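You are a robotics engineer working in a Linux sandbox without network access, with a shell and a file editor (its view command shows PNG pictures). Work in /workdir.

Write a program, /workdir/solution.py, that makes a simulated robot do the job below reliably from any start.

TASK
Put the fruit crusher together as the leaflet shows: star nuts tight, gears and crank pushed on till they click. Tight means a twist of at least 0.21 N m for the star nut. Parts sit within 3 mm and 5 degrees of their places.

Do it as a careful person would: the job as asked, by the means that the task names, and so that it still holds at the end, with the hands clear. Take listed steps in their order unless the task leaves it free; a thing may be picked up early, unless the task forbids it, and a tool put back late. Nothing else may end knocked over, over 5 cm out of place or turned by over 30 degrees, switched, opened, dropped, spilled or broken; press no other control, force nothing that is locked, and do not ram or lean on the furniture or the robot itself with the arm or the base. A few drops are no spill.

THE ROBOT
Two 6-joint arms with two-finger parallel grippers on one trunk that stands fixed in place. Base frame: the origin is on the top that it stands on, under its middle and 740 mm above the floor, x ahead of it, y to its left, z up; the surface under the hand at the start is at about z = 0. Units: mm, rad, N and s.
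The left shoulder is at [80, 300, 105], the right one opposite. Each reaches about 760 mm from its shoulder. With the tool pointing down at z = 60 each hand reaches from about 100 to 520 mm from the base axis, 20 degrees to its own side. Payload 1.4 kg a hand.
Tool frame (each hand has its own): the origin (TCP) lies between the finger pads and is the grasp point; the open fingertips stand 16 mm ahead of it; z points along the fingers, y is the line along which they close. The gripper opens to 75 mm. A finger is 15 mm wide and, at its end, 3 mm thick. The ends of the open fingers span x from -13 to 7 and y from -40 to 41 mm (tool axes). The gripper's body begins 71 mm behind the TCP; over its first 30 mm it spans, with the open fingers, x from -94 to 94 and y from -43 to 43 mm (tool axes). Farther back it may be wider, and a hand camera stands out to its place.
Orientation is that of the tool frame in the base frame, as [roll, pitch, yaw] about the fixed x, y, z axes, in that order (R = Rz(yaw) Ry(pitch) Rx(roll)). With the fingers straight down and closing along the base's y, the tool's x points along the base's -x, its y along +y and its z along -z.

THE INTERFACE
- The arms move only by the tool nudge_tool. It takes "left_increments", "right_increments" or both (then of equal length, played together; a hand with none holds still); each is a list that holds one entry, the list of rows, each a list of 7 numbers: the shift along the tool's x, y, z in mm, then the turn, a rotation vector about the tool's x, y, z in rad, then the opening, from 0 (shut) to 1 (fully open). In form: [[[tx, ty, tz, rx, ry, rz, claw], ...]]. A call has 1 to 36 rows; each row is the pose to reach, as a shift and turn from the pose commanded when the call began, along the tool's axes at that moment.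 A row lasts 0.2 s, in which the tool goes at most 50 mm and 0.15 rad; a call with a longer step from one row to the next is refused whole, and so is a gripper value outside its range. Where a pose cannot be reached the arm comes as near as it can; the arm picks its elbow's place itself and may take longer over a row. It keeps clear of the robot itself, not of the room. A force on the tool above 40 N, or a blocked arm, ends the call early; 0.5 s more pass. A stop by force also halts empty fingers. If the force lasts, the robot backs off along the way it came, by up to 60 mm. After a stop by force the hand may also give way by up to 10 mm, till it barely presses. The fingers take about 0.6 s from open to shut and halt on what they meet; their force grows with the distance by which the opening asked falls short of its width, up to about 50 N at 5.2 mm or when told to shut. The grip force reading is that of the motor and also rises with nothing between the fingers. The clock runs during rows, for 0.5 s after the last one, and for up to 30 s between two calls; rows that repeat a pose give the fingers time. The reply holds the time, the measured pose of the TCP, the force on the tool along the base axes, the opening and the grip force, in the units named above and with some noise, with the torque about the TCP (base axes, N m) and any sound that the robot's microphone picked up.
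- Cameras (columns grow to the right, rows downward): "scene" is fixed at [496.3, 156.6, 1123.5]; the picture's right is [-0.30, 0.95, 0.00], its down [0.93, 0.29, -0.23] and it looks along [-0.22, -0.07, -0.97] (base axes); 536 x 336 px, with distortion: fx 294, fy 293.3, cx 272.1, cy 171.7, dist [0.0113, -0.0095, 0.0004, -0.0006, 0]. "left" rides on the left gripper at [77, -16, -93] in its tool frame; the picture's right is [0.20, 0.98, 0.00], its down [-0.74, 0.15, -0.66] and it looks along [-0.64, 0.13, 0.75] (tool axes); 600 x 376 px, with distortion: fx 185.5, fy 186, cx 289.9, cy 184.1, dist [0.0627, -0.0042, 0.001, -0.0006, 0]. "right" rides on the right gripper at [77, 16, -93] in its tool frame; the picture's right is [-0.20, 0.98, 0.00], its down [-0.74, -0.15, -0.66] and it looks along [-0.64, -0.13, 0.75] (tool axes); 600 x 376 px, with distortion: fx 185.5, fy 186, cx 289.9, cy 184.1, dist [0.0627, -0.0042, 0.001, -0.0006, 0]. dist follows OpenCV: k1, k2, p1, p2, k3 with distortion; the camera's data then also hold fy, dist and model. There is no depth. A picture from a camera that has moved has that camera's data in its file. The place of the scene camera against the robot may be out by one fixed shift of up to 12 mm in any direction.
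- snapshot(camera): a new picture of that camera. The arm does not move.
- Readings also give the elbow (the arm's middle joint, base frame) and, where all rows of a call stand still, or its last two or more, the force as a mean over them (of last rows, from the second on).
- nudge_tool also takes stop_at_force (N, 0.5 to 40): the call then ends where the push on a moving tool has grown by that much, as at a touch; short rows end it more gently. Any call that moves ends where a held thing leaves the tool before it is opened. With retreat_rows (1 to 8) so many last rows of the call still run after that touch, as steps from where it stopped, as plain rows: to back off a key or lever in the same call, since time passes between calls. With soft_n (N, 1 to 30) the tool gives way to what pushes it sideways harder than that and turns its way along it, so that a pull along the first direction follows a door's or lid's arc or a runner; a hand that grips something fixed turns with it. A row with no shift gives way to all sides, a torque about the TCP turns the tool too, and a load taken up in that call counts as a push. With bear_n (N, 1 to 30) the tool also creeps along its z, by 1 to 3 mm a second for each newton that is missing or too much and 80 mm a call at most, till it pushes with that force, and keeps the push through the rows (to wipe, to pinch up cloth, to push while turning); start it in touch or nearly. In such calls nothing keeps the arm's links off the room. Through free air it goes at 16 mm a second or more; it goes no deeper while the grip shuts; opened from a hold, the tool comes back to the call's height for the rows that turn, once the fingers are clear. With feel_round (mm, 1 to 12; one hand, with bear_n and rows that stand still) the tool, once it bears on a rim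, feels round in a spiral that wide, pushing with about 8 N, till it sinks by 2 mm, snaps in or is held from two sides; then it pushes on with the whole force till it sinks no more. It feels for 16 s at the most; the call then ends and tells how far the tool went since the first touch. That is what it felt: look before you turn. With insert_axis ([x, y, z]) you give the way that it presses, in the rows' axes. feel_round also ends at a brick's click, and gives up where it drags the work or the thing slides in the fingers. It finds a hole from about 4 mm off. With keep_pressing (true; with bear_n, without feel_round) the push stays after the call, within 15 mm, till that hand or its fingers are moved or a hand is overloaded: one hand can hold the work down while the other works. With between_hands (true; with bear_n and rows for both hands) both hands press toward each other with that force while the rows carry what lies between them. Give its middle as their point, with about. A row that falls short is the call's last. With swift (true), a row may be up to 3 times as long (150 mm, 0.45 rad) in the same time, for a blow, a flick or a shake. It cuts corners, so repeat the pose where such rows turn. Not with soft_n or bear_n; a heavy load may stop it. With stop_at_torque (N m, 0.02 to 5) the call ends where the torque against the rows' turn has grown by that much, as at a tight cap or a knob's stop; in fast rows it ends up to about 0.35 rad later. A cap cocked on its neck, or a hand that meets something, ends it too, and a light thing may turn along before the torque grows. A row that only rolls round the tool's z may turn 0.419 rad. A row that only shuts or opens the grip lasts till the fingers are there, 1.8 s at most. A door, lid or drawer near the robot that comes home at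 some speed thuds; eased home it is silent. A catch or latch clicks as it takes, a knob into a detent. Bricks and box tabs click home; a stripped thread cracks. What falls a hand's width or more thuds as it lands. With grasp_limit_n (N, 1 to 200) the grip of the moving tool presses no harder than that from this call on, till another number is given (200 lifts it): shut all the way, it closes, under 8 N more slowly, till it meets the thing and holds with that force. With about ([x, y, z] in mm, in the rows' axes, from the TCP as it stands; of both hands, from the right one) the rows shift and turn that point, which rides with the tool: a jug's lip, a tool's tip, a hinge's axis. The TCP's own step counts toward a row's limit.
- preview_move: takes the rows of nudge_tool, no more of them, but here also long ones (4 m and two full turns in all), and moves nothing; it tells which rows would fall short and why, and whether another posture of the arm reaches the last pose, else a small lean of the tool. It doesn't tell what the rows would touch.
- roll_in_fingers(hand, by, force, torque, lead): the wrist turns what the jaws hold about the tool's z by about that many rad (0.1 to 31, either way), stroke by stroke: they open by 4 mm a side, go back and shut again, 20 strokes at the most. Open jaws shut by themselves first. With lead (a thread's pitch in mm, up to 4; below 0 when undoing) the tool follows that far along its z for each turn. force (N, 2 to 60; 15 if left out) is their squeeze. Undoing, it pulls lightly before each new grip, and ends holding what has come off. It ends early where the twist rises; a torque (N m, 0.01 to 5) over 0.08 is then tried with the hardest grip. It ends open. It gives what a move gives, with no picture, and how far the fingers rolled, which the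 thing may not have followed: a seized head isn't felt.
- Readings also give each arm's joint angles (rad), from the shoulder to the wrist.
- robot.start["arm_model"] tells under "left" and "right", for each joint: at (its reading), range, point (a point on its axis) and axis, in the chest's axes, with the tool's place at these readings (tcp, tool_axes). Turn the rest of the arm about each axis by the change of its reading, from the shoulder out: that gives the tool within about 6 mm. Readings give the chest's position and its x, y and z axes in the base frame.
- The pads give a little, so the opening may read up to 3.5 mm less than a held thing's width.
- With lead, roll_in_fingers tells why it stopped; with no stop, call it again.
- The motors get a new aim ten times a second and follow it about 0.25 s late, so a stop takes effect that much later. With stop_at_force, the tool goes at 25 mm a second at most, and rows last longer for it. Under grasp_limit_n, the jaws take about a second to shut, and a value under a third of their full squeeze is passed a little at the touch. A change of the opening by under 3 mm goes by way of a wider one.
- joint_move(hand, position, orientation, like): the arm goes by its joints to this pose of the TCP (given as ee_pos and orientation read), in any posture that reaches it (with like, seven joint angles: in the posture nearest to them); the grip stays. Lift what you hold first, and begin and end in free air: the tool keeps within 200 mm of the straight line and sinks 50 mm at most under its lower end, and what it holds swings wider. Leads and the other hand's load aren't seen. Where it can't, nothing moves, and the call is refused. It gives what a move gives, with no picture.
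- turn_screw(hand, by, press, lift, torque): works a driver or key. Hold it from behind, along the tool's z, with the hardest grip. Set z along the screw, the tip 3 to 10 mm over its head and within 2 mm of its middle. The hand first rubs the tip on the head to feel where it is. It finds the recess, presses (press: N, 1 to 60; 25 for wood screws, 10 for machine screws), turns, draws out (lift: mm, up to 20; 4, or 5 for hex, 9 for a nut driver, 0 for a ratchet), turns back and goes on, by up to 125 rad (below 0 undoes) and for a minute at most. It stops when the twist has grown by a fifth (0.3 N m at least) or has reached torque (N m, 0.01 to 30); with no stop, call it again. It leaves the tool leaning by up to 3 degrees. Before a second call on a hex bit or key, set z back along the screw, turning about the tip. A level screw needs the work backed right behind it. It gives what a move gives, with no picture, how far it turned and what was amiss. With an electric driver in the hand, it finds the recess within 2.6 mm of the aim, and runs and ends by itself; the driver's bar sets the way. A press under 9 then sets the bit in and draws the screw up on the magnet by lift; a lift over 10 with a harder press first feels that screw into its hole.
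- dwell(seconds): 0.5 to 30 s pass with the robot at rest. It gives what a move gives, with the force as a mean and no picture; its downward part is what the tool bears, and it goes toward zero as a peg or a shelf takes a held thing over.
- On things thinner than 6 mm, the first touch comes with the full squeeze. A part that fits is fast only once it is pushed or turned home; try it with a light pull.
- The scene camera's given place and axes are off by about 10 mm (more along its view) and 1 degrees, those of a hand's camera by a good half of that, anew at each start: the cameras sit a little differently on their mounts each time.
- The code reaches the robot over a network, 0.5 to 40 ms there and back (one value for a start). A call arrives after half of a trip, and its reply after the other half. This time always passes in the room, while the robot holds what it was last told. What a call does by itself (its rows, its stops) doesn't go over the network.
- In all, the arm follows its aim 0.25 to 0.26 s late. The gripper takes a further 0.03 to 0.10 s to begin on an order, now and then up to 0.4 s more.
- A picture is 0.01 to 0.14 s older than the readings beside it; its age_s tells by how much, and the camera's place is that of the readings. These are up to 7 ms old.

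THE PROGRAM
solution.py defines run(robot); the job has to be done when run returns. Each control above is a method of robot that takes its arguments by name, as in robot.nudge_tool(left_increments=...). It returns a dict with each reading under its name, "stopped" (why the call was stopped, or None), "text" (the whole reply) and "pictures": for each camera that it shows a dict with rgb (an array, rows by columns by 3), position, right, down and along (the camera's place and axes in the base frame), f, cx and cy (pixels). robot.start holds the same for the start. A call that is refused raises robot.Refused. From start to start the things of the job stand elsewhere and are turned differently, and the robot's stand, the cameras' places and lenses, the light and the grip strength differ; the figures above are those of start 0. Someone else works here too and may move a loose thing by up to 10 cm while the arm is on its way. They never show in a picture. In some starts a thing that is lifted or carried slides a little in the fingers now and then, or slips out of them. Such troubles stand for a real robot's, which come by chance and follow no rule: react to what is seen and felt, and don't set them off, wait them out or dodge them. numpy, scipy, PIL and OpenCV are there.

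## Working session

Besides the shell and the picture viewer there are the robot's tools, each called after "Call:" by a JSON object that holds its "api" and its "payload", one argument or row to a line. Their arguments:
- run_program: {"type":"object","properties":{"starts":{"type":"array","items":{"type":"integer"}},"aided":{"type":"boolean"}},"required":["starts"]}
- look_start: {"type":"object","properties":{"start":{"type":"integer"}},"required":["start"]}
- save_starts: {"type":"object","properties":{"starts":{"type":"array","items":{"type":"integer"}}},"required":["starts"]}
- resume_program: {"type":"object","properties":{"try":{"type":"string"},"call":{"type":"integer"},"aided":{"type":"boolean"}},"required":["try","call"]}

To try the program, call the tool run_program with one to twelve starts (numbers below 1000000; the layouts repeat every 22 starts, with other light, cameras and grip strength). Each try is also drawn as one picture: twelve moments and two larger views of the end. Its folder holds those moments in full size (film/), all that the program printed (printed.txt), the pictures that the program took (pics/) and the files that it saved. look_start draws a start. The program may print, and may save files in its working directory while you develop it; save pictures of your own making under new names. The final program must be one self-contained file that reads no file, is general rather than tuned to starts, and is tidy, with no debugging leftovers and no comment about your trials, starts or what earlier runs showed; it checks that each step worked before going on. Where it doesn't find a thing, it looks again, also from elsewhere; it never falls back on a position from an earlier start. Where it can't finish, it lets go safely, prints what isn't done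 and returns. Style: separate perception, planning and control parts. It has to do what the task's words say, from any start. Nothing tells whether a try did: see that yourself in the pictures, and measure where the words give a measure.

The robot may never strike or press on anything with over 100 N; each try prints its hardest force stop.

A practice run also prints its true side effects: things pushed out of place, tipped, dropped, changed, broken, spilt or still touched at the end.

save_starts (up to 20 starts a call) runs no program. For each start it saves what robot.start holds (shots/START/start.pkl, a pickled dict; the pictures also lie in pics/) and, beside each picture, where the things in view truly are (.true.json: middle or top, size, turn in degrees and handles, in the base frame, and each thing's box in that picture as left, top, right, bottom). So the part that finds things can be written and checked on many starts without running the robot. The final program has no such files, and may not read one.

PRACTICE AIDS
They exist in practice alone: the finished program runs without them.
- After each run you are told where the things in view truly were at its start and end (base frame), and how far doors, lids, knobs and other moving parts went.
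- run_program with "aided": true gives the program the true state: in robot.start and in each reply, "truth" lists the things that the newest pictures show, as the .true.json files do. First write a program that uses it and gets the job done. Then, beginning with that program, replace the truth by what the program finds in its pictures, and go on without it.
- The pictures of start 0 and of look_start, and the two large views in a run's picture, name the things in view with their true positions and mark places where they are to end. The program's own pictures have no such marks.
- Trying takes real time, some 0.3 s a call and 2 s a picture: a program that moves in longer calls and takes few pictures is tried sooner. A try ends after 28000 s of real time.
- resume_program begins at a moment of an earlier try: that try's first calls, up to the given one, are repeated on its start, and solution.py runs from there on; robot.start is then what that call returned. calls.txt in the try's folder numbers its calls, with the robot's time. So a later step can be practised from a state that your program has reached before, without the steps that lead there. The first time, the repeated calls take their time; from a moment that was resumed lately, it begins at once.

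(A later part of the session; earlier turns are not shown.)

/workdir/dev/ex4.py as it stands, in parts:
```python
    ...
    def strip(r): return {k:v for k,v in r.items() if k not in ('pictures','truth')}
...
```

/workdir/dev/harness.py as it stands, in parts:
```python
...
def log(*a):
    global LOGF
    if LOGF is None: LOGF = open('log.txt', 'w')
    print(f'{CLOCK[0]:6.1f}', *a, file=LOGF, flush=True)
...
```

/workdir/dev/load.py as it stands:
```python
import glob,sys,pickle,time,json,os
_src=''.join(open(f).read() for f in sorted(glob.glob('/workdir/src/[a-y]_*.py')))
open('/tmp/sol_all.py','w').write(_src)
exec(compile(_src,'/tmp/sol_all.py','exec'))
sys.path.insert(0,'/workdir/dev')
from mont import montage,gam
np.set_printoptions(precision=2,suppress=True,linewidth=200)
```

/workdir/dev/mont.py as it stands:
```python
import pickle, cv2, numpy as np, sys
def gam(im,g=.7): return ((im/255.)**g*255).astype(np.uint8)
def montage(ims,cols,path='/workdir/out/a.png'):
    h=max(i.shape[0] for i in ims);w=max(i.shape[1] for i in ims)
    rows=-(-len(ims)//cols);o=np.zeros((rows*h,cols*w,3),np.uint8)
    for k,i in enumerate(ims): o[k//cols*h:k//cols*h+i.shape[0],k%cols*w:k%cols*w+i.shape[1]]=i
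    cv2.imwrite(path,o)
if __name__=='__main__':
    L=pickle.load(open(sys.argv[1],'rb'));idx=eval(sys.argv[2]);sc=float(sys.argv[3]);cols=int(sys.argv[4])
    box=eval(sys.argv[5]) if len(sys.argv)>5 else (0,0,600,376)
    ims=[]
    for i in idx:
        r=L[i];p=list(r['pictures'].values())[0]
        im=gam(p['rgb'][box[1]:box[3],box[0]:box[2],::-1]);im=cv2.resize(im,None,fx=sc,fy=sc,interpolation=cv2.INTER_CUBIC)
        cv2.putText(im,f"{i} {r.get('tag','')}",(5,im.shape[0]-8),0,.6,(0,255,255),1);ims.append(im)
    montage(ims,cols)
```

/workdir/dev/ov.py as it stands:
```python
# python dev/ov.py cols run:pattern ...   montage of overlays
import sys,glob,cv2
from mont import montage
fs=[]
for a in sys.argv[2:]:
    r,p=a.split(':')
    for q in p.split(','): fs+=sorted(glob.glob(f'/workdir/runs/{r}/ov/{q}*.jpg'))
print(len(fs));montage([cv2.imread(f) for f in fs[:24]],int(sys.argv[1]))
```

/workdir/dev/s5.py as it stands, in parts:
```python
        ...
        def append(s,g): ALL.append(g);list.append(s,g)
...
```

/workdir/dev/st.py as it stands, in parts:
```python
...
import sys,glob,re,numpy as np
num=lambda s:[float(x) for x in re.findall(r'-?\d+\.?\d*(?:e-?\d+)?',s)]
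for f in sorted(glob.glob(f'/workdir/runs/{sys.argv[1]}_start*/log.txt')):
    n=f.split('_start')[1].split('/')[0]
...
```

```bash
cd /workdir/runs; for d in 021_start* ; do echo $d $(ls -l --time-style=full-iso $d/state_s.pkl $d/log.txt $d/printed.txt | awk '{print $7}' | cut -c1-8) $(tail -1 $d/printed.txt); done; ls 021_start1 | head -30; head -5 021_start1/calls.txt; cat /workdir/src/k_space.py; cat /workdir/dev/mock.py /workdir/dev/xmock.py
```

```text
021_start1 19:08:34 19:08:47 18:27:01 clock 1464 cpu 145 {'calls': 821, 'pics': 141}
021_start10 18:33:38 18:33:42 18:26:26 clock 402 cpu 92 {'calls': 204, 'pics': 68}
021_start13 18:54:35 18:54:40 18:26:44 clock 884 cpu 80 {'calls': 629, 'pics': 67}
021_start4 19:06:40 19:06:44 18:26:32 clock 1421 cpu 163 {'calls': 815, 'pics': 171}
021_start5 18:56:14 18:56:22 18:27:03 clock 1125 cpu 195 {'calls': 658, 'pics': 132}
021_start8 19:15:54 19:16:04 18:26:11 clock 1638 cpu 149 {'calls': 1005, 'pics': 149}
calls.txt
film
film.png
log.txt
ov
pics
printed.txt
replies.pkl
solution.py
state_0.pkl
state_1.pkl
state_10.pkl
state_11.pkl
state_12.pkl
state_2.pkl
state_3.pkl
state_4.pkl
state_5.pkl
state_6.pkl
state_7.pkl
state_8.pkl
state_8n.pkl
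state_9.pkl
state_9n.pkl
state_s.pkl
1 0.8 s joint_move
2 3.7 s nudge_tool
3 4.5 s joint_move
4 7.4 s nudge_tool
5 7.4 s snapshot
# ======================================================================
# Planning I: clearance and routes through free air
# ======================================================================

class Setback(Exception):
    """A step did not go as planned; the message says what was seen or felt."""


FAR = 30.0
HAND_HULL = np.vstack([PALM.corners, grid((-76, 6), (-48, 48), -60.7), PAD + 20 * Y, PAD - 20 * Y])


@functools.cache
def hand_skin(shape, fine):
    """Points on a part of the hand; the fine ones lie closest at the fingertips."""
    if not fine:
        return shape.skin(20)
    points = shape.skin(12)
    return np.vstack([points[points[:, 2] < -15], shape.skin(4)[shape.skin(4)[:, 2] > -15]]) if shape in FINGERS else points


class Space:
    """What a hand has to keep clear of. Things that are not known may stand anywhere up to the floor."""

    def __init__(self, world, hand, ignore=(), other_arm=True, floor=0.0):
        self.world, self.hand, self.floor, self.bodies = world, hand, floor, []
        self.on_board = inverse(world.board.pose)
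        self.add((thing.shape, thing.pose) for thing in world.things
                 if thing.known and thing not in ignore and thing.parent is not hand.tool and thing is not world.board)
        self.other_arm = world.other(hand).bodies() if other_arm else []
        self.add([(STAND, np.eye(4)), (BLOCK, world.board.pose)] + self.other_arm)

    def add(self, bodies):
        self.bodies += [(shape, inverse(placed), apply(placed, shape.corners)) for shape, placed in bodies]

    def height(self, points):
        """How far points are from the board, the table and the floor."""
        beside = (np.abs(apply(self.on_board, points)[..., :2]) - self.world.board.shape.high[:2]).max(-1)
        return np.minimum(points[..., 2] - self.floor, np.maximum(beside, points[..., 2] - BOARD_TOP))

    def distances(self, points, far=FAR):
        """From each point to the nearest body, as far as far."""
        flat = points.reshape(-1, 3)
        result, low, high = np.full(len(flat), far), flat.min(0) - far, flat.max(0) + far
        for shape, back, corners in self.bodies:
            if (corners.max(0) > low).all() and (corners.min(0) < high).all():
                local = apply(back, flat)
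                near = np.flatnonzero(((local > shape.low - far) & (local < shape.high + far)).all(1))
                if len(near):
                    result[near] = np.minimum(result[near], shape.outside_by(local[near]))
        return result.reshape(points.shape[:-1])

    def clearance(self, motors, gap, held=None, fine=False):
        """For a stack of joint angles, how far arm, hand and what it holds are from the bodies and from the floor."""
        hand = self.hand
        parts = hand.fingers(np.eye(4), gap) + [(PALM, np.eye(4)), (hand.camera_shape, np.eye(4))]
        skin = [apply(placed, hand_skin(shape, fine)) for shape, placed in parts]
        skin += [apply(held.local, held.shape.skin(15))] if held else []
        links = hand.links_at(motors)
        points = apply(links[5] @ shift(*TOOL_OUT) @ hand.tool.local, np.vstack(skin))
        balls = np.stack([apply(links[link], middle) for link, middle in LINK_BALLS], 1)
        nearest = np.minimum(self.distances(points), LINK_SHAPES[1].outside_by(
            apply(inverse(links[1]), points).reshape(-1, 3)).reshape(points.shape[:-1])).min(1)
        nearest = np.minimum(nearest, self.distances(balls, FAR + LINK_RADIUS).min(1) - LINK_RADIUS)
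        return nearest, np.minimum(self.height(points).min(1), self.height(balls).min(1) - LINK_RADIUS)

    def free(self, motors, gap, held=None, fine=False):
        return np.minimum(*self.clearance(motors, gap, held, fine))

    def route(self, start, goal, gap, held=None):
        """Joint angles to pass through from start to goal, keeping well clear except near those two."""
        hand, rng, ends = self.hand, np.random.default_rng(1), np.array([start, goal])
        tips, margins = hand.tool_at(ends)[:, :3, 3], self.free(ends, gap, held) - 2

        def clear(motors, slope):
            away = np.linalg.norm(hand.tool_at(motors)[:, None, :3, 3] - tips, axis=2)
            return self.free(motors, gap, held) > np.minimum((margins + slope * away).min(1), 6 + 70 * slope)

        @functools.cache
        def passable(a, b, slope):
            path = np.linspace(stops[a], stops[b], int(sweep(stops[a], stops[b]) / 20) + 5)[1:-1]
            return all(clear(path[k::3], slope).all() for k in (1, 2, 0))

        stops = [start, goal]
        for end in ends:
            tool = hand.tool_at(end)
            stops += [hand.motors_for(moved(tool @ shift(z=-back), up * Z)) for back in (0, 40) for up in (30, 70, 130)]
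            stops += [hand.motors_for(moved(tool, 40 * heading(k * PI / 2) + 80 * Z)) for k in range(4)]
            stops += [end - angle * np.eye(6)[1] for angle in (0.15, 0.35, 0.6)]
        middle = ends.mean(0) * [1, 0, 0, 0, 0, 1] + [0, -0.1, 1.3, 1.2, PI / 2, 0]
        stops += list(middle + np.linspace(0, 1, 14)[:, None] * rng.normal(0, [0.6, 0.3, 0.3, 0.2, 0.4, 0.6], (14, 6)))
        stops = np.array(stops[:2] + [stop for stop in stops[2:] if hand.room(stop) > -0.02])
        for slope in (0.2, 0.1, 0.01):
            lengths = sweep(stops[:, None], stops) + 150
            if not passable(0, 1, slope):
                lengths[:, 2 + np.flatnonzero(~clear(stops[2:], slope))] = np.inf
            for _ in range(400):
                before, way = dijkstra(lengths, indices=0, return_predecessors=True)[1], [1]
                while way[0] > 0:
                    way.insert(0, before[way[0]])
                if way[0] < 0:
                    break
                blocked = next((leg for leg in zip(way, way[1:]) if not passable(*leg, slope)), None)
                if not blocked:
                    return list(stops[way[1:]])
                lengths[blocked] = np.inf
        raise Setback(f"no free way for the {hand.name} arm")


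def sweep(a, b):
    """Roughly how far the hand's parts travel between two sets of joint angles."""
    return np.linalg.norm((b - a) * [480, 520, 430, 260, 190, 130], axis=-1)


def awkwardness(hand, motors):
    """A cost for postures near the joints' ends, with a folded wrist, or far stretched; infinite if out of reach."""
    room = hand.room(motors)
    cost = (8 * np.maximum(0.2 - room, 0) + 3 * np.maximum(np.abs(motors[..., 4] - PI / 2) - 0.9, 0)
            + 0.1 * np.abs(motors[..., 5]) + np.maximum(1.0 - motors[..., 2], 0))
    return np.where(room > 0.05, cost, np.inf)
# crash test: perfect arms, perception bypassed.  python dev/mock.py 13
import sys,pickle,json,os,numpy as np
G={'__name__':'sol'};sys.modules['sol']=type(sys)('sol');G=sys.modules['sol'].__dict__
exec(compile(open('/workdir/solution.py').read(),'/workdir/solution.py','exec'),G);globals().update({k:v for k,v in G.items() if not k.startswith('__')})
WORLD=[None];_init=World.__init__
def init(s): _init(s);WORLD[0]=s
World.__init__=init
G['fit_shape']=lambda picture,shape,expected,*a,**k: Sighting(expected,np.diag([10,10,10,1e4,1e4,1e4.__float__()]),np.zeros(6),.8,.8,.8,200.)
G['overlay']=lambda *a:None
for v in G.values():
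    if isinstance(v,Kind): v.weight=0
class Mock:
    class Refused(Exception): pass
    def __init__(s,n):
        s.start=pickle.load(open(f'/workdir/shots/{n}/start.pkl','rb'));s.start['truth']=json.load(open(f'/workdir/shots/{n}/pics/000_scene.true.json'))['things']
        s.C={h:pose(Rotation.from_euler('xyz',s.start[h+'_orientation']).as_matrix(),s.start[h+'_ee_pos']) for h in SIDES};s.t=0;s.q={h:backward(SIDES[h],s.C[h]) for h in SIDES};s.gap={h:75. for h in SIDES};s.op={h:1. for h in SIDES}
    def sync(s,J):
        WORLD[0]=J.world
        for hand,arm in J.handler.arms.items(): h=hand.name;s.C[h]=forward(hand.side,arm.aim);s.q[h]=hand.motors.copy();s.gap[h]=hand.gap;s.op[h]=arm.opening
    def read(s):
        r={k:v for k,v in s.start.items() if k!='pictures'};r.update(stopped=None,text='clock',clock=s.t)
        for h in SIDES:
            r[h+'_ee_pos']=forward(SIDES[h],s.q[h])[:3,3].tolist();r[h+'_joint angles']=np.insert(s.q[h],2,0).tolist();r[h+'_finger_gap']=s.gap[h]
        return r
    def joint_move(s,hand,position,orientation): s.C[hand]=pose(Rotation.from_euler('xyz',orientation).as_matrix(),position);s.t+=1;return s.read()
    def dwell(s,seconds): s.t+=seconds;return s.read()
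    def snapshot(s,camera): return {'pictures':{camera:s.start['pictures'][camera]},'text':'taken','stopped':None,'truth':s.start['truth']}
    def nudge_tool(s,**kw):
        for h in SIDES:
            if h+'_increments' not in kw: continue
            rows=kw[h+'_increments'][0];assert len(rows)<=36;P=np.eye(4)
            for r in rows:
                D=from_twist(np.array(r[:6]));d,a=difference(P,D);k=3 if kw.get('swift') else 1;assert d<=50*k and a<=.15*k and 0<=r[6]<=1,'step';P=D
                q=backward(SIDES[h],s.C[h]@D);assert ((q>JOINT_LOW)&(q<JOINT_HIGH)).all(),('reach',q)
                s.q[h]=np.clip(s.q[h],q-OWN_DROOP-FRICTION_LAG,q-OWN_DROOP+FRICTION_LAG)
            s.C[h]=s.C[h]@P;s.t+=.2*len(rows)+.5
            if r[6]>0: s.gap[h]=75*r[6]+(2.2 if kw.get('swift') else 0)
            elif s.op[h]>0:
                hand=[x for x in WORLD[0].hands if x.name==h][0];T=hand.tool.pose
                c=[(difference(T,t.pose@S@g.tool),g.width) for t in WORLD[0].things if t.known and t.kind.grips and norm(t.middle-T[:3,3])<130 for S in t.kind.symmetries for g in t.kind.grips]
                s.gap[h]=max(min(c,key=lambda x:x[0][0]+50*x[0][1])[1]-.8,0) if c else 0
            s.op[h]=r[6]
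        return s.read()
for c in (ClickFitting,NutFitting):
    def mk(f):
        def g(s):
            f(s)
            if isinstance(s,ClickFitting): s.push(0,0,3)
            return True
        return g
    c.bring_home=mk(c.bring_home)
Tightening.twist=property(lambda s: .6 if s.out==0 else .1)
os.makedirs('/tmp/mock',exist_ok=True);os.chdir('/tmp/mock')
for n in sys.argv[1:]: G['run'](Mock(int(n)))
def main(robot):
    J = JOB[0] = Job(robot); truth_start(J, robot.start['truth']); J.run()
run = guarded(main)
```

```bash
cd /workdir/runs; for d in 020_start* ; do echo $d $(ls -l --time-style=full-iso $d/solution.py $d/log.txt $d/printed.txt | awk '{print $7}' | cut -c1-8) $(ls -ltr --time-style=full-iso $d/ov | sed -n 2p | awk '{print $7}' | cut -c1-8) $(tail -1 $d/printed.txt); done
```

```text
020_start0 18:17:32 18:17:32 18:08:20 18:08:35 clock 225 cpu 89 {'calls': 72, 'pics': 32}
020_start11 18:16:31 18:16:31 18:08:23 18:08:39 clock 173 cpu 78 {'calls': 62, 'pics': 28}
020_start12 18:15:44 18:15:44 18:08:23 18:08:39 clock 143 cpu 70 {'calls': 49, 'pics': 20}
020_start14 18:15:19 18:15:19 18:08:55 18:09:11 clock 115 cpu 55 {'calls': 42, 'pics': 19}
020_start15 18:15:48 18:15:48 18:08:52 18:09:10 clock 121 cpu 73 {'calls': 43, 'pics': 19}
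020_start17 18:14:07 18:14:07 18:07:51 18:08:07 clock 82 cpu 60 {'calls': 41, 'pics': 18}
020_start18 18:18:47 18:18:47 18:08:52 18:09:10 clock 276 cpu 99 {'calls': 88, 'pics': 38}
020_start2 18:14:51 18:14:51 18:07:52 18:08:07 clock 141 cpu 70 {'calls': 49, 'pics': 22}
020_start3 18:16:17 18:16:17 18:08:55 18:09:11 clock 146 cpu 77 {'calls': 48, 'pics': 21}
020_start5 18:15:16 18:15:16 18:07:51 18:08:07 clock 143 cpu 68 {'calls': 47, 'pics': 20}
020_start6 18:14:29 18:14:29 18:08:22 18:08:38 clock 85 cpu 55 {'calls': 42, 'pics': 18}
020_start9 18:13:20 18:13:20 18:07:52 18:08:07 clock 86 cpu 52 {'calls': 40, 'pics': 18}
```

```bash
cd /workdir/dev; cat > ck.py <<'E'
# tries of one batch: python ck.py 021 seats...
import sys,glob,re,numpy as np
num=lambda s:[float(x) for x in re.findall(r'-?\d+\.?\d*(?:e-?\d+)?',s)]
seats=[int(a) for a in sys.argv[2:]]
for f in sorted(glob.glob(f'/workdir/runs/{sys.argv[1]}_start*/log.txt')):
    n=f.split('_start')[1].split('/')[0];seat=0;row=[]
    for l in open(f):
        w=l.split()
        if len(w)<2: continue
        if w[1] in('DONE','GAVE'):
            if seat in seats: print(n,seat,' '.join(row))
            seat+=1;row=[]
        if w[1]=='align': row.append('|')
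        if w[1]=='!!': row.append('!!')
        if 'heard' in l: row.append(l.split('heard:')[1].strip().upper())
        if w[1] in('poise','push','wiggle'):
            v=num(l[l.index('['):l.index(']')]);o=1 if seat>9 else 2;a=[v[0],v[3-o]]
            if w[1]=='poise': row.append(f'({a[0]:.1f},{a[1]:.1f})');first=True
            elif first or w[1]=='wiggle': row.append(('w' if w[1]=='wiggle' else '')+f'{v[o]:.0f}@{a[0]:.1f},{a[1]:.1f}');first=False
            else: row.append(f'>{v[o]:.0f}')
E
python ck.py 021 10 11 12
```

```text
1 10 | (1.3,1.3) 30@-1.2,0.4 >-1 SNAP POP >7 (1.5,0.9) 30@-0.2,0.6 >-0 SNAP POP >6 (0.1,-1.3) 35@1.0,0.1 >-1 SNAP POP >6 (-0.7,-0.6) 31@-0.7,0.5 >-0 SNAP POP >7 (-1.3,0.4) 31@-1.2,1.1 >0 SNAP POP >8 (0.7,2.0) 30@-1.6,0.6 >-1 SNAP POP >7 | (0.2,0.6) 31@-0.4,1.1 >-1 SNAP POP >6 (3.7,0.3) 32@1.4,0.2 >-2 SNAP POP >6 (1.3,-1.4) 30@1.3,0.6 >-2 SNAP POP >4
1 11 | (1.4,0.4) 11@-0.5,0.8 >-1 SNAP POP >7 (1.8,-0.2) 17@3.5,-0.6 (0.4,-1.4) 17@-0.3,-2.0 (-0.3,0.5) 17@-2.0,-1.6 (1.4,3.9) 11@-0.8,1.5 >-1 SNAP POP >6 (1.2,2.6) 11@0.6,1.5 >-1 SNAP POP >7 | (1.3,-0.3) 10@-0.6,1.4 >-1 SNAP POP >6
1 12 !! | (0.6,0.3) 15@1.3,0.4 >14 >22 (1.6,-0.5) 14@1.9,2.6 >13 >23 (0.6,-0.9) 14@0.5,-1.0 >13 >22 (0.2,0.1) 14@-0.3,0.9 >12 >21 (-1.2,0.8) 13@-1.2,1.4 >12 >20 (0.3,0.8) 12@-0.1,1.4 >11 >20 | (-0.1,-0.3) 12@-0.5,0.5 >11 >20 (-0.0,-0.4) 11@2.6,1.7 >10 >19 (-0.1,-2.8) 11@0.8,-2.1 >9 >18 (-0.3,-1.8) 10@-0.3,-1.3 >9 >18 (-1.9,-0.6) 10@-0.5,1.4 >-2 SNAP POP >3
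4 10 | (-0.3,0.5) 31@1.0,1.3 >-0 SNAP POP >7 (1.3,-0.1) 31@0.4,0.9 >1 SNAP POP >7 (1.0,0.6) 35@1.1,0.2 >-1 SNAP POP >6
4 11 | (-0.0,0.3) 12@-0.4,0.7 >-1 SNAP POP >7 (1.3,-0.3) 10@0.3,0.7 >-1 SNAP POP >7 (1.5,0.1) 16@1.1,0.6 >-1 SNAP POP >7 (-2.5,-2.3) 18@-2.1,-4.1 (0.3,3.3) 12@0.3,1.3 >-1 SNAP POP >7
4 12 
8 10 | (0.2,0.2) 31@0.4,0.8 >-1 SNAP POP >7
8 11 | (1.3,-0.1) 12@0.3,1.2 >-0 SNAP POP >7 (1.5,0.4) 13@0.2,0.7 >-1 SNAP POP >6 (0.1,-1.7) 17@1.6,-2.8 (-0.6,-0.8) 14@-0.1,1.0 >0 SNAP POP >7 (-1.4,0.5) 13@-0.6,1.2 >-0 SNAP POP >8 (0.6,1.4) 13@0.4,1.0 >-0 SNAP POP >8 | (-0.0,-0.3) 12@-0.0,1.2 >0 SNAP POP >8 (0.6,-0.4) 17@2.3,-1.1 (1.0,-3.2) 17@1.5,-2.8 (-0.8,-1.9) 17@0.5,-3.2 (-3.6,-1.0) 17@-1.5,-2.0 (-3.2,-1.0) 13@-1.1,1.4 >-0 SNAP POP >7 (-0.6,2.0) 12@-1.3,1.5 >0 SNAP POP >7 (2.5,0.5) 12@1.0,1.6 >0 SNAP POP >6 | (-0.2,0.0) 11@-0.1,0.5 >0 SNAP POP >8 (3.3,-0.5) 13@-0.1,0.4 >-0 SNAP POP >6 (4.1,-0.1) 17@3.0,-1.5 (0.4,-2.9) 17@0.3,-3.4 (-1.9,-3.1) 17@-1.2,-4.2 (-2.4,-1.0) 17@-1.6,-2.6 (-3.9,0.4) 13@-2.0,1.0 >0 SNAP POP >7 (-0.1,3.5) 13@-1.2,1.4 >0 SNAP POP >6 (0.1,2.2) 13@0.6,0.9 >-0 SNAP POP >7 (3.4,1.3) 12@1.4,0.8 >-0 SNAP POP >6 !! | (0.9,-0.1) 10@-0.1,1.3 >-0 SNAP POP >7 (0.1,-0.6) 14@1.1,0.4 >0 SNAP POP >6 (1.1,-0.3) 13@1.5,0.6 >-1 SNAP POP >6
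8 12 | (2.8,3.4) 11@0.2,0.4 >1 SNAP POP >10 (1.1,0.1) 12@2.2,0.0 >1 SNAP POP >10 (-0.7,-1.5) 12@1.1,-0.0 >1 SNAP POP >9 (-1.3,-0.5) 11@-0.1,0.1 SNAP >0 POP >10 (-1.5,1.1) 12@-0.2,0.8 SNAP >0 POP >9 (-2.1,1.4) 13@0.2,1.6 SNAP >1 POP >10 | (0.4,0.1) 12@0.4,1.5 SNAP >0 POP >9
```

```bash
cd /workdir/dev; ls ../runs/021_start4/ov | grep crank | tr '\n' ' '; ls ../runs/021_start8/ov | grep crank | tr '\n' ' '; cat f6.py | head -60; cat replay.py rp.py; grep -h -i crank ../shots/0/pics/000_scene.true.json | head -3; python - <<'E'
import json
for s in (0,14):
  for t in json.load(open(f'/workdir/shots/{s}/pics/000_scene.true.json'))['things']:
    if t['name']=='crank': print(t)
E
```

```text
132_crank.jpg 133_crank.jpg 134_crank.jpg 135_crank.jpg 136_crank.jpg 137_crank.jpg 138_crank.jpg 139_crank.jpg 140_crank.jpg 141_crank.jpg 142_crank.jpg 143_crank.jpg 144_crank.jpg 145_crank.jpg 146_crank.jpg 147_crank.jpg 148_crank.jpg 149_crank.jpg 150_crank.jpg 151_crank.jpg 152_crank.jpg 153_crank.jpg 154_crank.jpg 155_crank.jpg 156_crank.jpg 157_crank.jpg 158_crank.jpg 159_crank.jpg 160_crank.jpg 161_crank.jpg 162_crank.jpg 163_crank.jpg 164_crank.jpg 165_crank.jpg 166_crank.jpg 167_crank.jpg 168_crank.jpg 169_crank.jpg 170_crank.jpg 171_crank.jpg 140_crank.jpg 141_crank.jpg 142_crank.jpg 143_crank.jpg 144_crank.jpg 145_crank.jpg 146_crank.jpg 147_crank.jpg 148_crank.jpg 149_crank.jpg from vis0 import *
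def meas(r,h): return pose(Rotation.from_euler('xyz',r[h+'_orientation']).as_matrix(),r[h+'_ee_pos'])
def fingers(p,gap):
    g=type('P',(),p);S=[]
    zs=[g.z0,g.z1,g.z2,g.z3];th=[g.t0,g.t1,g.t2,g.t3]
    lin=lambda a,b,z:a+(b-a)*(z-g.z0)/(g.z3-g.z0)
    for s in (1,-1):
        sec=[]
        for z,t in zip(zs,th):
            xa,xb,i=lin(g.a0,g.a3,z),lin(g.b0,g.b3,z),lin(g.i0,g.i3,z)
            sec.append([[xa,s*(gap/2+i),z],[xb,s*(gap/2+i),z],[xb,s*(gap/2+t),z],[xa,s*(gap/2+t),z]])
        S+=[Solid(a,b) for a,b in zip(sec,sec[1:])]
    return S
par=dict(z0=16,z1=3,z2=-15,z3=-54,t0=2.2,t1=4.5,t2=11,t3=28,a0=-7,a3=-68,b0=7,b3=3,i0=0,i3=2)
Ms={'left':[],'right':[]};groups=[]
for s in range(20):
    d=pickle.load(open(f'/workdir/shots/{s}/start.pkl','rb'))
    for h in Ms:
        p=Pic(d['pictures'][h]);M=inverse(meas(d,h))@p.T;Ms[h].append(to_twist(M));groups.append([h,[(p,75.)],None,1])
for h in Ms: print(h,np.mean(Ms[h],0),np.std(Ms[h],0));Ms[h]=from_twist(np.mean(Ms[h],0));print(np.array2string(Ms[h],precision=4))
L=pickle.load(open('/workdir/runs/005_start12/log.pkl','rb'))
for h in Ms: groups.append([h,[(Pic(r['pictures'][h]),75*r['tag'][1]) for r in L if r['tag'][0]=='gap' and h in r['pictures']],None,1])
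m=np.zeros((376,600),bool);m[258:]=1
for g in groups:
    p,gap=g[1][-1];g[2]=coarse(p,Shape(fingers(par,gap)),inverse(Ms[g[0]]),[3,3,3,.008,.008,.008],m)
import kin
for r in L[71:76]:
    p=Pic(r['pictures']['right']);T=inverse(p.T)@kin.fk('left',r['cmd']['left']);sh=Shape(fingers(par,75))
    best=max((fine(p,sh,coarse(p,sh,T,[6,6,6,.03,.03,.03],finger_mask('right'),seed=k),finger_mask('right'),(2,1.5,1),(3,3,3,.02,.02,.02),T[:3,3]) for k in range(4)),key=lambda a:a[1])
    print(best[1]);groups.append(['other',[(p,75.)],best[0],0])
free=[k for k in par if k!='z3']
for sig in (4,4,3,3,2,2,1.5,1.5,1,1,.7,.7):
    cache={};nf=len(free);N=nf+6*len(groups);rows=[];E=[];W=[];pr=np.zeros((N,N));b0=np.zeros(N);pr[:nf,:nf]=np.eye(nf)*.3
    for i,(h,pics,T,own) in enumerate(groups):
        sl=slice(nf+6*i,nf+6*i+6)
        if own:
            w=1/np.array([3,3,3,.008,.008,.008])**2*3;pr[sl,sl]=np.diag(w);b0[sl]=-w*to_twist(T@Ms[h])
        else: pr[sl,sl]=np.diag([.01,.01,.01,10,10,10])
        for pic,gap in pics:
            if gap not in cache:
                sh=Shape(fingers(par,gap));cache[gap]=sh,np.array([(Shape(fingers({**par,k:par[k]+.01},gap),like=sh).points-sh.points)/.01 for k in free])
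            sh,dP=cache[gap]
            idx,P,uv,n,Ln=samples(pic,sh,T,m if own else finger_mask('right'));J=jac(pic,P,uv,n,np.zeros(3));ts,gg=profiles(pic,uv,n,2*sig+1);e,s=peaks(ts,gg,sig*1.5)
            A=np.zeros((len(idx),N));A[:,:nf]=np.einsum('knj,nj->nk',dP[:,idx]@T[:3,:3].T,J[:,:3]);A[:,sl]=J
            rows.append(A);E.append(e);W.append(s/(s+8)*np.minimum(Ln,4)*(1 if own else 3))
    A=np.vstack(rows);e=np.concatenate(E);w0=np.concatenate(W);d=np.zeros(N)
    for _ in range(4):
        w=w0/(1+((e-A@d)/(.5*sig))**2)**2;H=A.T@(A*w[:,None])+pr;d=np.linalg.solve(H,A.T@(w*e)+b0)
    for k,v in zip(free,d): par[k]+=v
    for i,g in enumerate(groups): g[2]=from_twist(d[nf+6*i:nf+6*i+6])@g[2]
print({k:round(float(v),2) for k,v in par.items()},((np.abs(e-A@d)<.5)*w0).sum()/w0.sum())
D=np.array([to_twist(g[2]@Ms[g[0]]) for g in groups if g[3]])/[1,1,1,DEG,DEG,DEG]
print(D[0::2].mean(0),D[1::2].mean(0),D.std(0),np.abs(D).max(0));print(D[[24,40,25,41]])
ims=[draw(groups[i][1][k][0],[(Shape(fingers(par,groups[i][1][k][1])),groups[i][2])],b,2.5) for i,k,b in ((40,4,(110,130,450,270)),(41,1,(110,130,450,270)),(44,0,(130,30,470,170)),(42,0,(130,5,470,145)))]
montage(ims,2,'/workdir/out/a.png')
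# replays a run's readings and pictures through the belief (frame only); yields (index, H, hand, picture, truth)
from rp import *
class Rb:
    def __init__(s,st): s.start=st;s.next=None
    def snapshot(s,camera): return s.next
def pictures(run,until=1e9,fingers=True):
    R=replies(run);st=R[0][2];rb=Rb(st);H=Handler(rb);W=H.world;tr={t['name']:t for t in st['truth']};F=tr['crusher frame']['centre']
    W.board.put(None,shift(*tr['crusher board']['centre'][:2],12),spread((2,2,.01),(.01,.01,.2)));W.frame.put(None,shift(F[0],F[1],12),spread((.3,.3,.05),(.03,.03,.1)));done=set()
    for i,(n,kw,r) in enumerate(R[1:],1):
        if i>until: return
        if n!='snapshot':
            for h,a in H.arms.items():
                d=motor_angles(r,h)-h.motors;a.direction=np.where(np.abs(d)>.002,np.sign(d),a.direction)
            H.read(r);continue
        k,p=shot(r)
        if k=='scene': continue
        rb.next={'pictures':{k:p}};hand=W.hands[k=='right'];pic=H.eyes.picture(hand)
        if k not in done: done.add(k);H.eyes.find_own_fingers(hand,pic);continue
        s=H.eyes.sight(pic,W.frame)
        if s.score>GOOD_FIT and s.length>40: H.eyes.accept(pic,W.frame,FRAME.shape,s)
        yield i,H,hand,pic,r.get('truth')
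def draw(pic,items,sc=1.):
    im=cv2.resize(gam(pic.image.clip(0,255)[:,:,::-1],.7),None,fx=sc,fy=sc,interpolation=cv2.INTER_CUBIC)
    for shape,placed,text in items:
        c=Contour(pic,shape,inverse(pic.pose)@placed,pic.covers,600)
        for p in (c.pixels+.5)*sc: cv2.circle(im,(int(p[0]),int(p[1])),0,(255,255,0),-1)
        if text and len(c.pixels): cv2.putText(im,text,tuple(((c.pixels.min(0)-[0,3])*sc).astype(int).tolist()),0,.4,(0,255,255),1)
    return im
# replies of a run:  from rp import *;  R=replies('010_start8')
from load import *
def replies(run):
    f=open(f'/workdir/runs/{run}/replies.pkl','rb');R=[]
    while True:
        try: R.append(pickle.load(f))
        except EOFError: return R
def shot(r):
    k,p=list(r['pictures'].items())[0];p=dict(p)
    if p['rgb'].ndim<3: p['rgb']=cv2.imdecode(p['rgb'],1)
    return k,p
def show(R,a,b):
    for i in range(a,min(b,len(R))):
        n,kw,r=R[i]
        if n=='snapshot': print(i,'pic',kw['camera']);continue
        h=kw.get('hand') or [k for k in kw if 'incr' in k][0].split('_')[0]
        print(i,n[:5],h[0],len(kw.get(h+'_increments',[[]])[0]),r['clock'],np.array(r[h+'_ee_pos']),np.array(r[h+'_joint angles'])[[0,1,3,4,5,6]],'F',r[h+'_wrist_force'],r[h+'_ft_torque'],r[h+'_finger_gap'],r['stopped'] or '')
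if __name__=='__main__': show(replies(sys.argv[1]),int(sys.argv[2]),int(sys.argv[3]))
{"time_s": 0.0, "things": [{"name": "pulp dish", "centre": [250.0, -140.0, 30.0], "size": [92.0, 130.0, 36.0], "yaw": 90.0, "tilt": 0, "foot_top_z": [12.0, 48.0], "box": [200, 141, 234, 179]}, {"name": "bearing", "centre": [347.0, -113.0, 29.0], "size": [17.0, 26.0, 34.0], "yaw": -69.0, "tilt": 0, "foot_top_z": [12.0, 46.0], "box": [212, 182, 219, 191]}, {"name": "bearing", "centre": [429.0, -25.0, 29.0], "size": [17.0, 26.0, 34.0], "yaw": 135.0, "tilt": 0, "foot_top_z": [12.0, 46.0], "box": [226, 210, 235, 218]}, {"name": "bearing", "centre": [450.0, -72.0, 29.0], "size": [17.0, 26.0, 34.0], "yaw": -53.0, "tilt": 0, "foot_top_z": [12.0, 46.0], "box": [212, 212, 221, 221]}, {"name": "bearing", "centre": [434.0, 63.0, 29.0], "size": [17.0, 26.0, 34.0], "yaw": 134.0, "tilt": 0, "foot_top_z": [12.0, 46.0], "box": [249, 219, 256, 227]}, {"name": "long-shafted roller", "centre": [214.0, 209.0, 32.0], "size": [40.0, 40.0, 174.0], "yaw": 0.0, "tilt": 90, "foot_top_z": [11.0, 53.0], "box": [285, 169, 329, 187]}, {"name": "short-shafted roller", "centre": [299.0, 199.0, 32.0], "size": [40.0, 40.0, 155.0], "yaw": 0.0, "tilt": 90, "foot_top_z": [11.0, 53.0], "box": [279, 190, 319, 207]}, {"name": "hopper", "centre": [249.0, -334.0, 46.0], "size": [138.0, 214.0, 68.0], "yaw": -36.0, "tilt": 0, "foot_top_z": [12.0, 80.0], "box": [143, 119, 201, 178]}, {"name": "white gear", "centre": [502.0, 171.0, 19.0], "size": [42.0, 42.0, 20.0], "yaw": -136.0, "tilt": 31, "foot_top_z": [-5.0, 43.0], "box": [269, 243, 282, 256]}, {"name": "black gear", "centre": [336.0, 445.0, 22.0], "size": [42.0, 42.0, 20.0], "yaw": -80.0, "tilt": 0, "foot_top_z": [12.0, 32.0], "box": [354, 222, 366, 235]}, {"name": "crank", "centre":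 [459.0, 420.0, 38.0], "size": [78.0, 22.0, 62.0], "yaw": -35.0, "tilt": 14, "foot_top_z": [-2.0, 78.0], "box": [337, 251, 356, 269]}, {"name": "star nut", "centre": [211.0, 461.0, 12.0], "size": [30.0, 30.0, 23.0], "yaw": 122.0, "tilt": 3, "foot_top_z": [-1.0, 25.0], "box": [367, 194, 375, 202]}, {"name": "star nut", "centre": [437.0, 123.0, 24.0], "size": [30.0, 30.0, 23.0], "yaw": 35.0, "tilt": 0, "foot_top_z": [12.0, 35.0], "box": [264, 225, 272, 232]}, {"name": "crusher board", "centre": [330.0, 20.0, 13.0], "size": [860.0, 330.0, 26.0], "yaw": 90.0, "tilt": 0, "foot_top_z": [0.0, 26.0], "box": [129, 129, 370, 272]}, {"name": "crusher frame", "centre": [290.0, 10.0, 70.0], "size": [150.0, 216.0, 116.0], "yaw": 90.0, "tilt": 0, "foot_top_z": [12.0, 128.0], "box": [223, 145, 279, 216]}, {"name": "pink straining cloth", "centre": [399.0, 729.0, 13.0], "corners": [[475.0, 837.0, 1.0], [316.0, 848.0, 1.0], [301.0, 629.0, 2.0], [470.0, 603.0, 2.0]], "top_z": 44.0, "own_corners": [[316.0, 848.0, 1.0], [301.0, 629.0, 2.0], [470.0, 603.0, 2.0], [475.0, 837.0, 1.0]], "lies_open": 0.37, "box": [393, 235, 467, 302]}]}
{'name': 'crank', 'centre': [459.0, 420.0, 38.0], 'size': [78.0, 22.0, 62.0], 'yaw': -35.0, 'tilt': 14, 'foot_top_z': [-2.0, 78.0], 'box': [337, 251, 356, 269]}
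{'name': 'crank', 'centre': [121.0, 478.0, 11.0], 'size': [78.0, 22.0, 62.0], 'yaw': -112.0, 'tilt': 88, 'foot_top_z': [-4.0, 25.0], 'box': [366, 139, 384, 161]}
```

```bash
cd /workdir/dev; grep "crank e" ../runs/021_start4/log.txt | sed -n 1,12p | cut -c1-130; grep "crank e" ../runs/021_start8/log.txt | cut -c1-130; python ov.py 4 021_start4:137,138,139,140,141,142 021_start8:140,141,142,143,145,146
```

```text
1260.9    p132l crank e0.55 t0.60 sh1.00 len441 d [-0.6  0.7  0.9] [-0.3  0.1 -0.4]  
1263.3    p133l crank e0.56 t0.58 sh1.00 len510 d [-1.1 -0.3  0.4] [-0.3  0.5 -0.5]  
1268.0    p134l crank e0.64 t0.49 sh0.86 len517 d [-1.2  0.7  0.8] [ 0.6  0.3 -1.5]  
1273.8    p135l crank e0.62 t0.27 sh0.92 len538 d [ 0.1 -0.5 -0.4] [-0.7 -0.5  0. ]  
1280.3    p136l crank e0.71 t0.31 sh1.00 len324 d [-0.6  0.3  0.2] [-0.6 -2.4 -0.5]  
1289.3    p137l crank e0.52 t0.63 sh1.00 len364 d [-0.4 -1.6 -0.9] [-0.2  0.   0.3]  
1290.7    p138l crank e0.54 t0.66 sh1.00 len382 d [ 0.  -0.5 -0.2] [-0.2 -0.2  0.4]  
1295.6    p139l crank e0.59 t0.28 sh0.92 len355 d [ 0.9  0.9 -0.4] [0.7 0.8 0.3]  
1302.4    p140l crank e0.58 t0.37 sh0.91 len351 d [ 0.1 -0.  -0. ] [0.1 0.  0.2]  
1308.9    p141l crank e0.54 t0.65 sh1.00 len366 d [-4.2  3.3  0.7] [-2.4  0.9 -1.5]  
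1311.0    p142l crank e0.57 t0.64 sh1.00 len363 d [-0.2  0.2  0.5] [-0.1  0.3 -0.1]  
1312.5    p143l crank e0.58 t0.66 sh1.00 len379 d [0.1 0.  0.1] [-0.   0.2 -0.1]  
1521.2    p140l crank e0.54 t0.69 sh1.00 len346 d [-0.5  0.6  0.4] [ 0.  -0.1  0.1]  
1522.7    p141l crank e0.53 t0.67 sh1.00 len364 d [ 0.2  0.2 -0.2] [ 0.1 -0.  -0. ]  
1526.8    p142l crank e0.58 t0.20 sh0.91 len334 d [ 1.6  0.  -0.1] [ 0.7 -0.4  1.7]  
1533.7    p143l crank e0.60 t0.20 sh0.91 len338 d [-0.2 -0.2  0. ] [ 1.6 -0.2  0.4]  
1536.3    p144l crank e0.60 t0.17 sh0.93 len341 d [-0.2 -0.5 -0.9] [ 0.7 -0.6  0.9]  
1543.3    p145r crank e0.52 t0.06 sh0.87 len444 d [ 1.3 -0.5  1.3] [-0.7 -0.3  0.3]  
1608.1    p146l crank e0.59 t0.31 sh0.93 len341 d [ 0.3 -0.1 -0.3] [ 0.3  1.7 -2.3]  
1609.8    p147r crank e0.51 t0.02 sh0.84 len417 d [0.9 0.1 1.9] [-0.9 -0.1  0.2]  
1623.8    p148l crank e0.54 t0.57 sh1.00 len306 d [ 1.7  2.3 -2.3] [-0.3  0.7 -1.4]  
1626.5    p149r crank e0.55 t0.17 sh0.85 len486 d [0.4 1.5 2.7] [-0.6 -0.9  0.9]  
15
```

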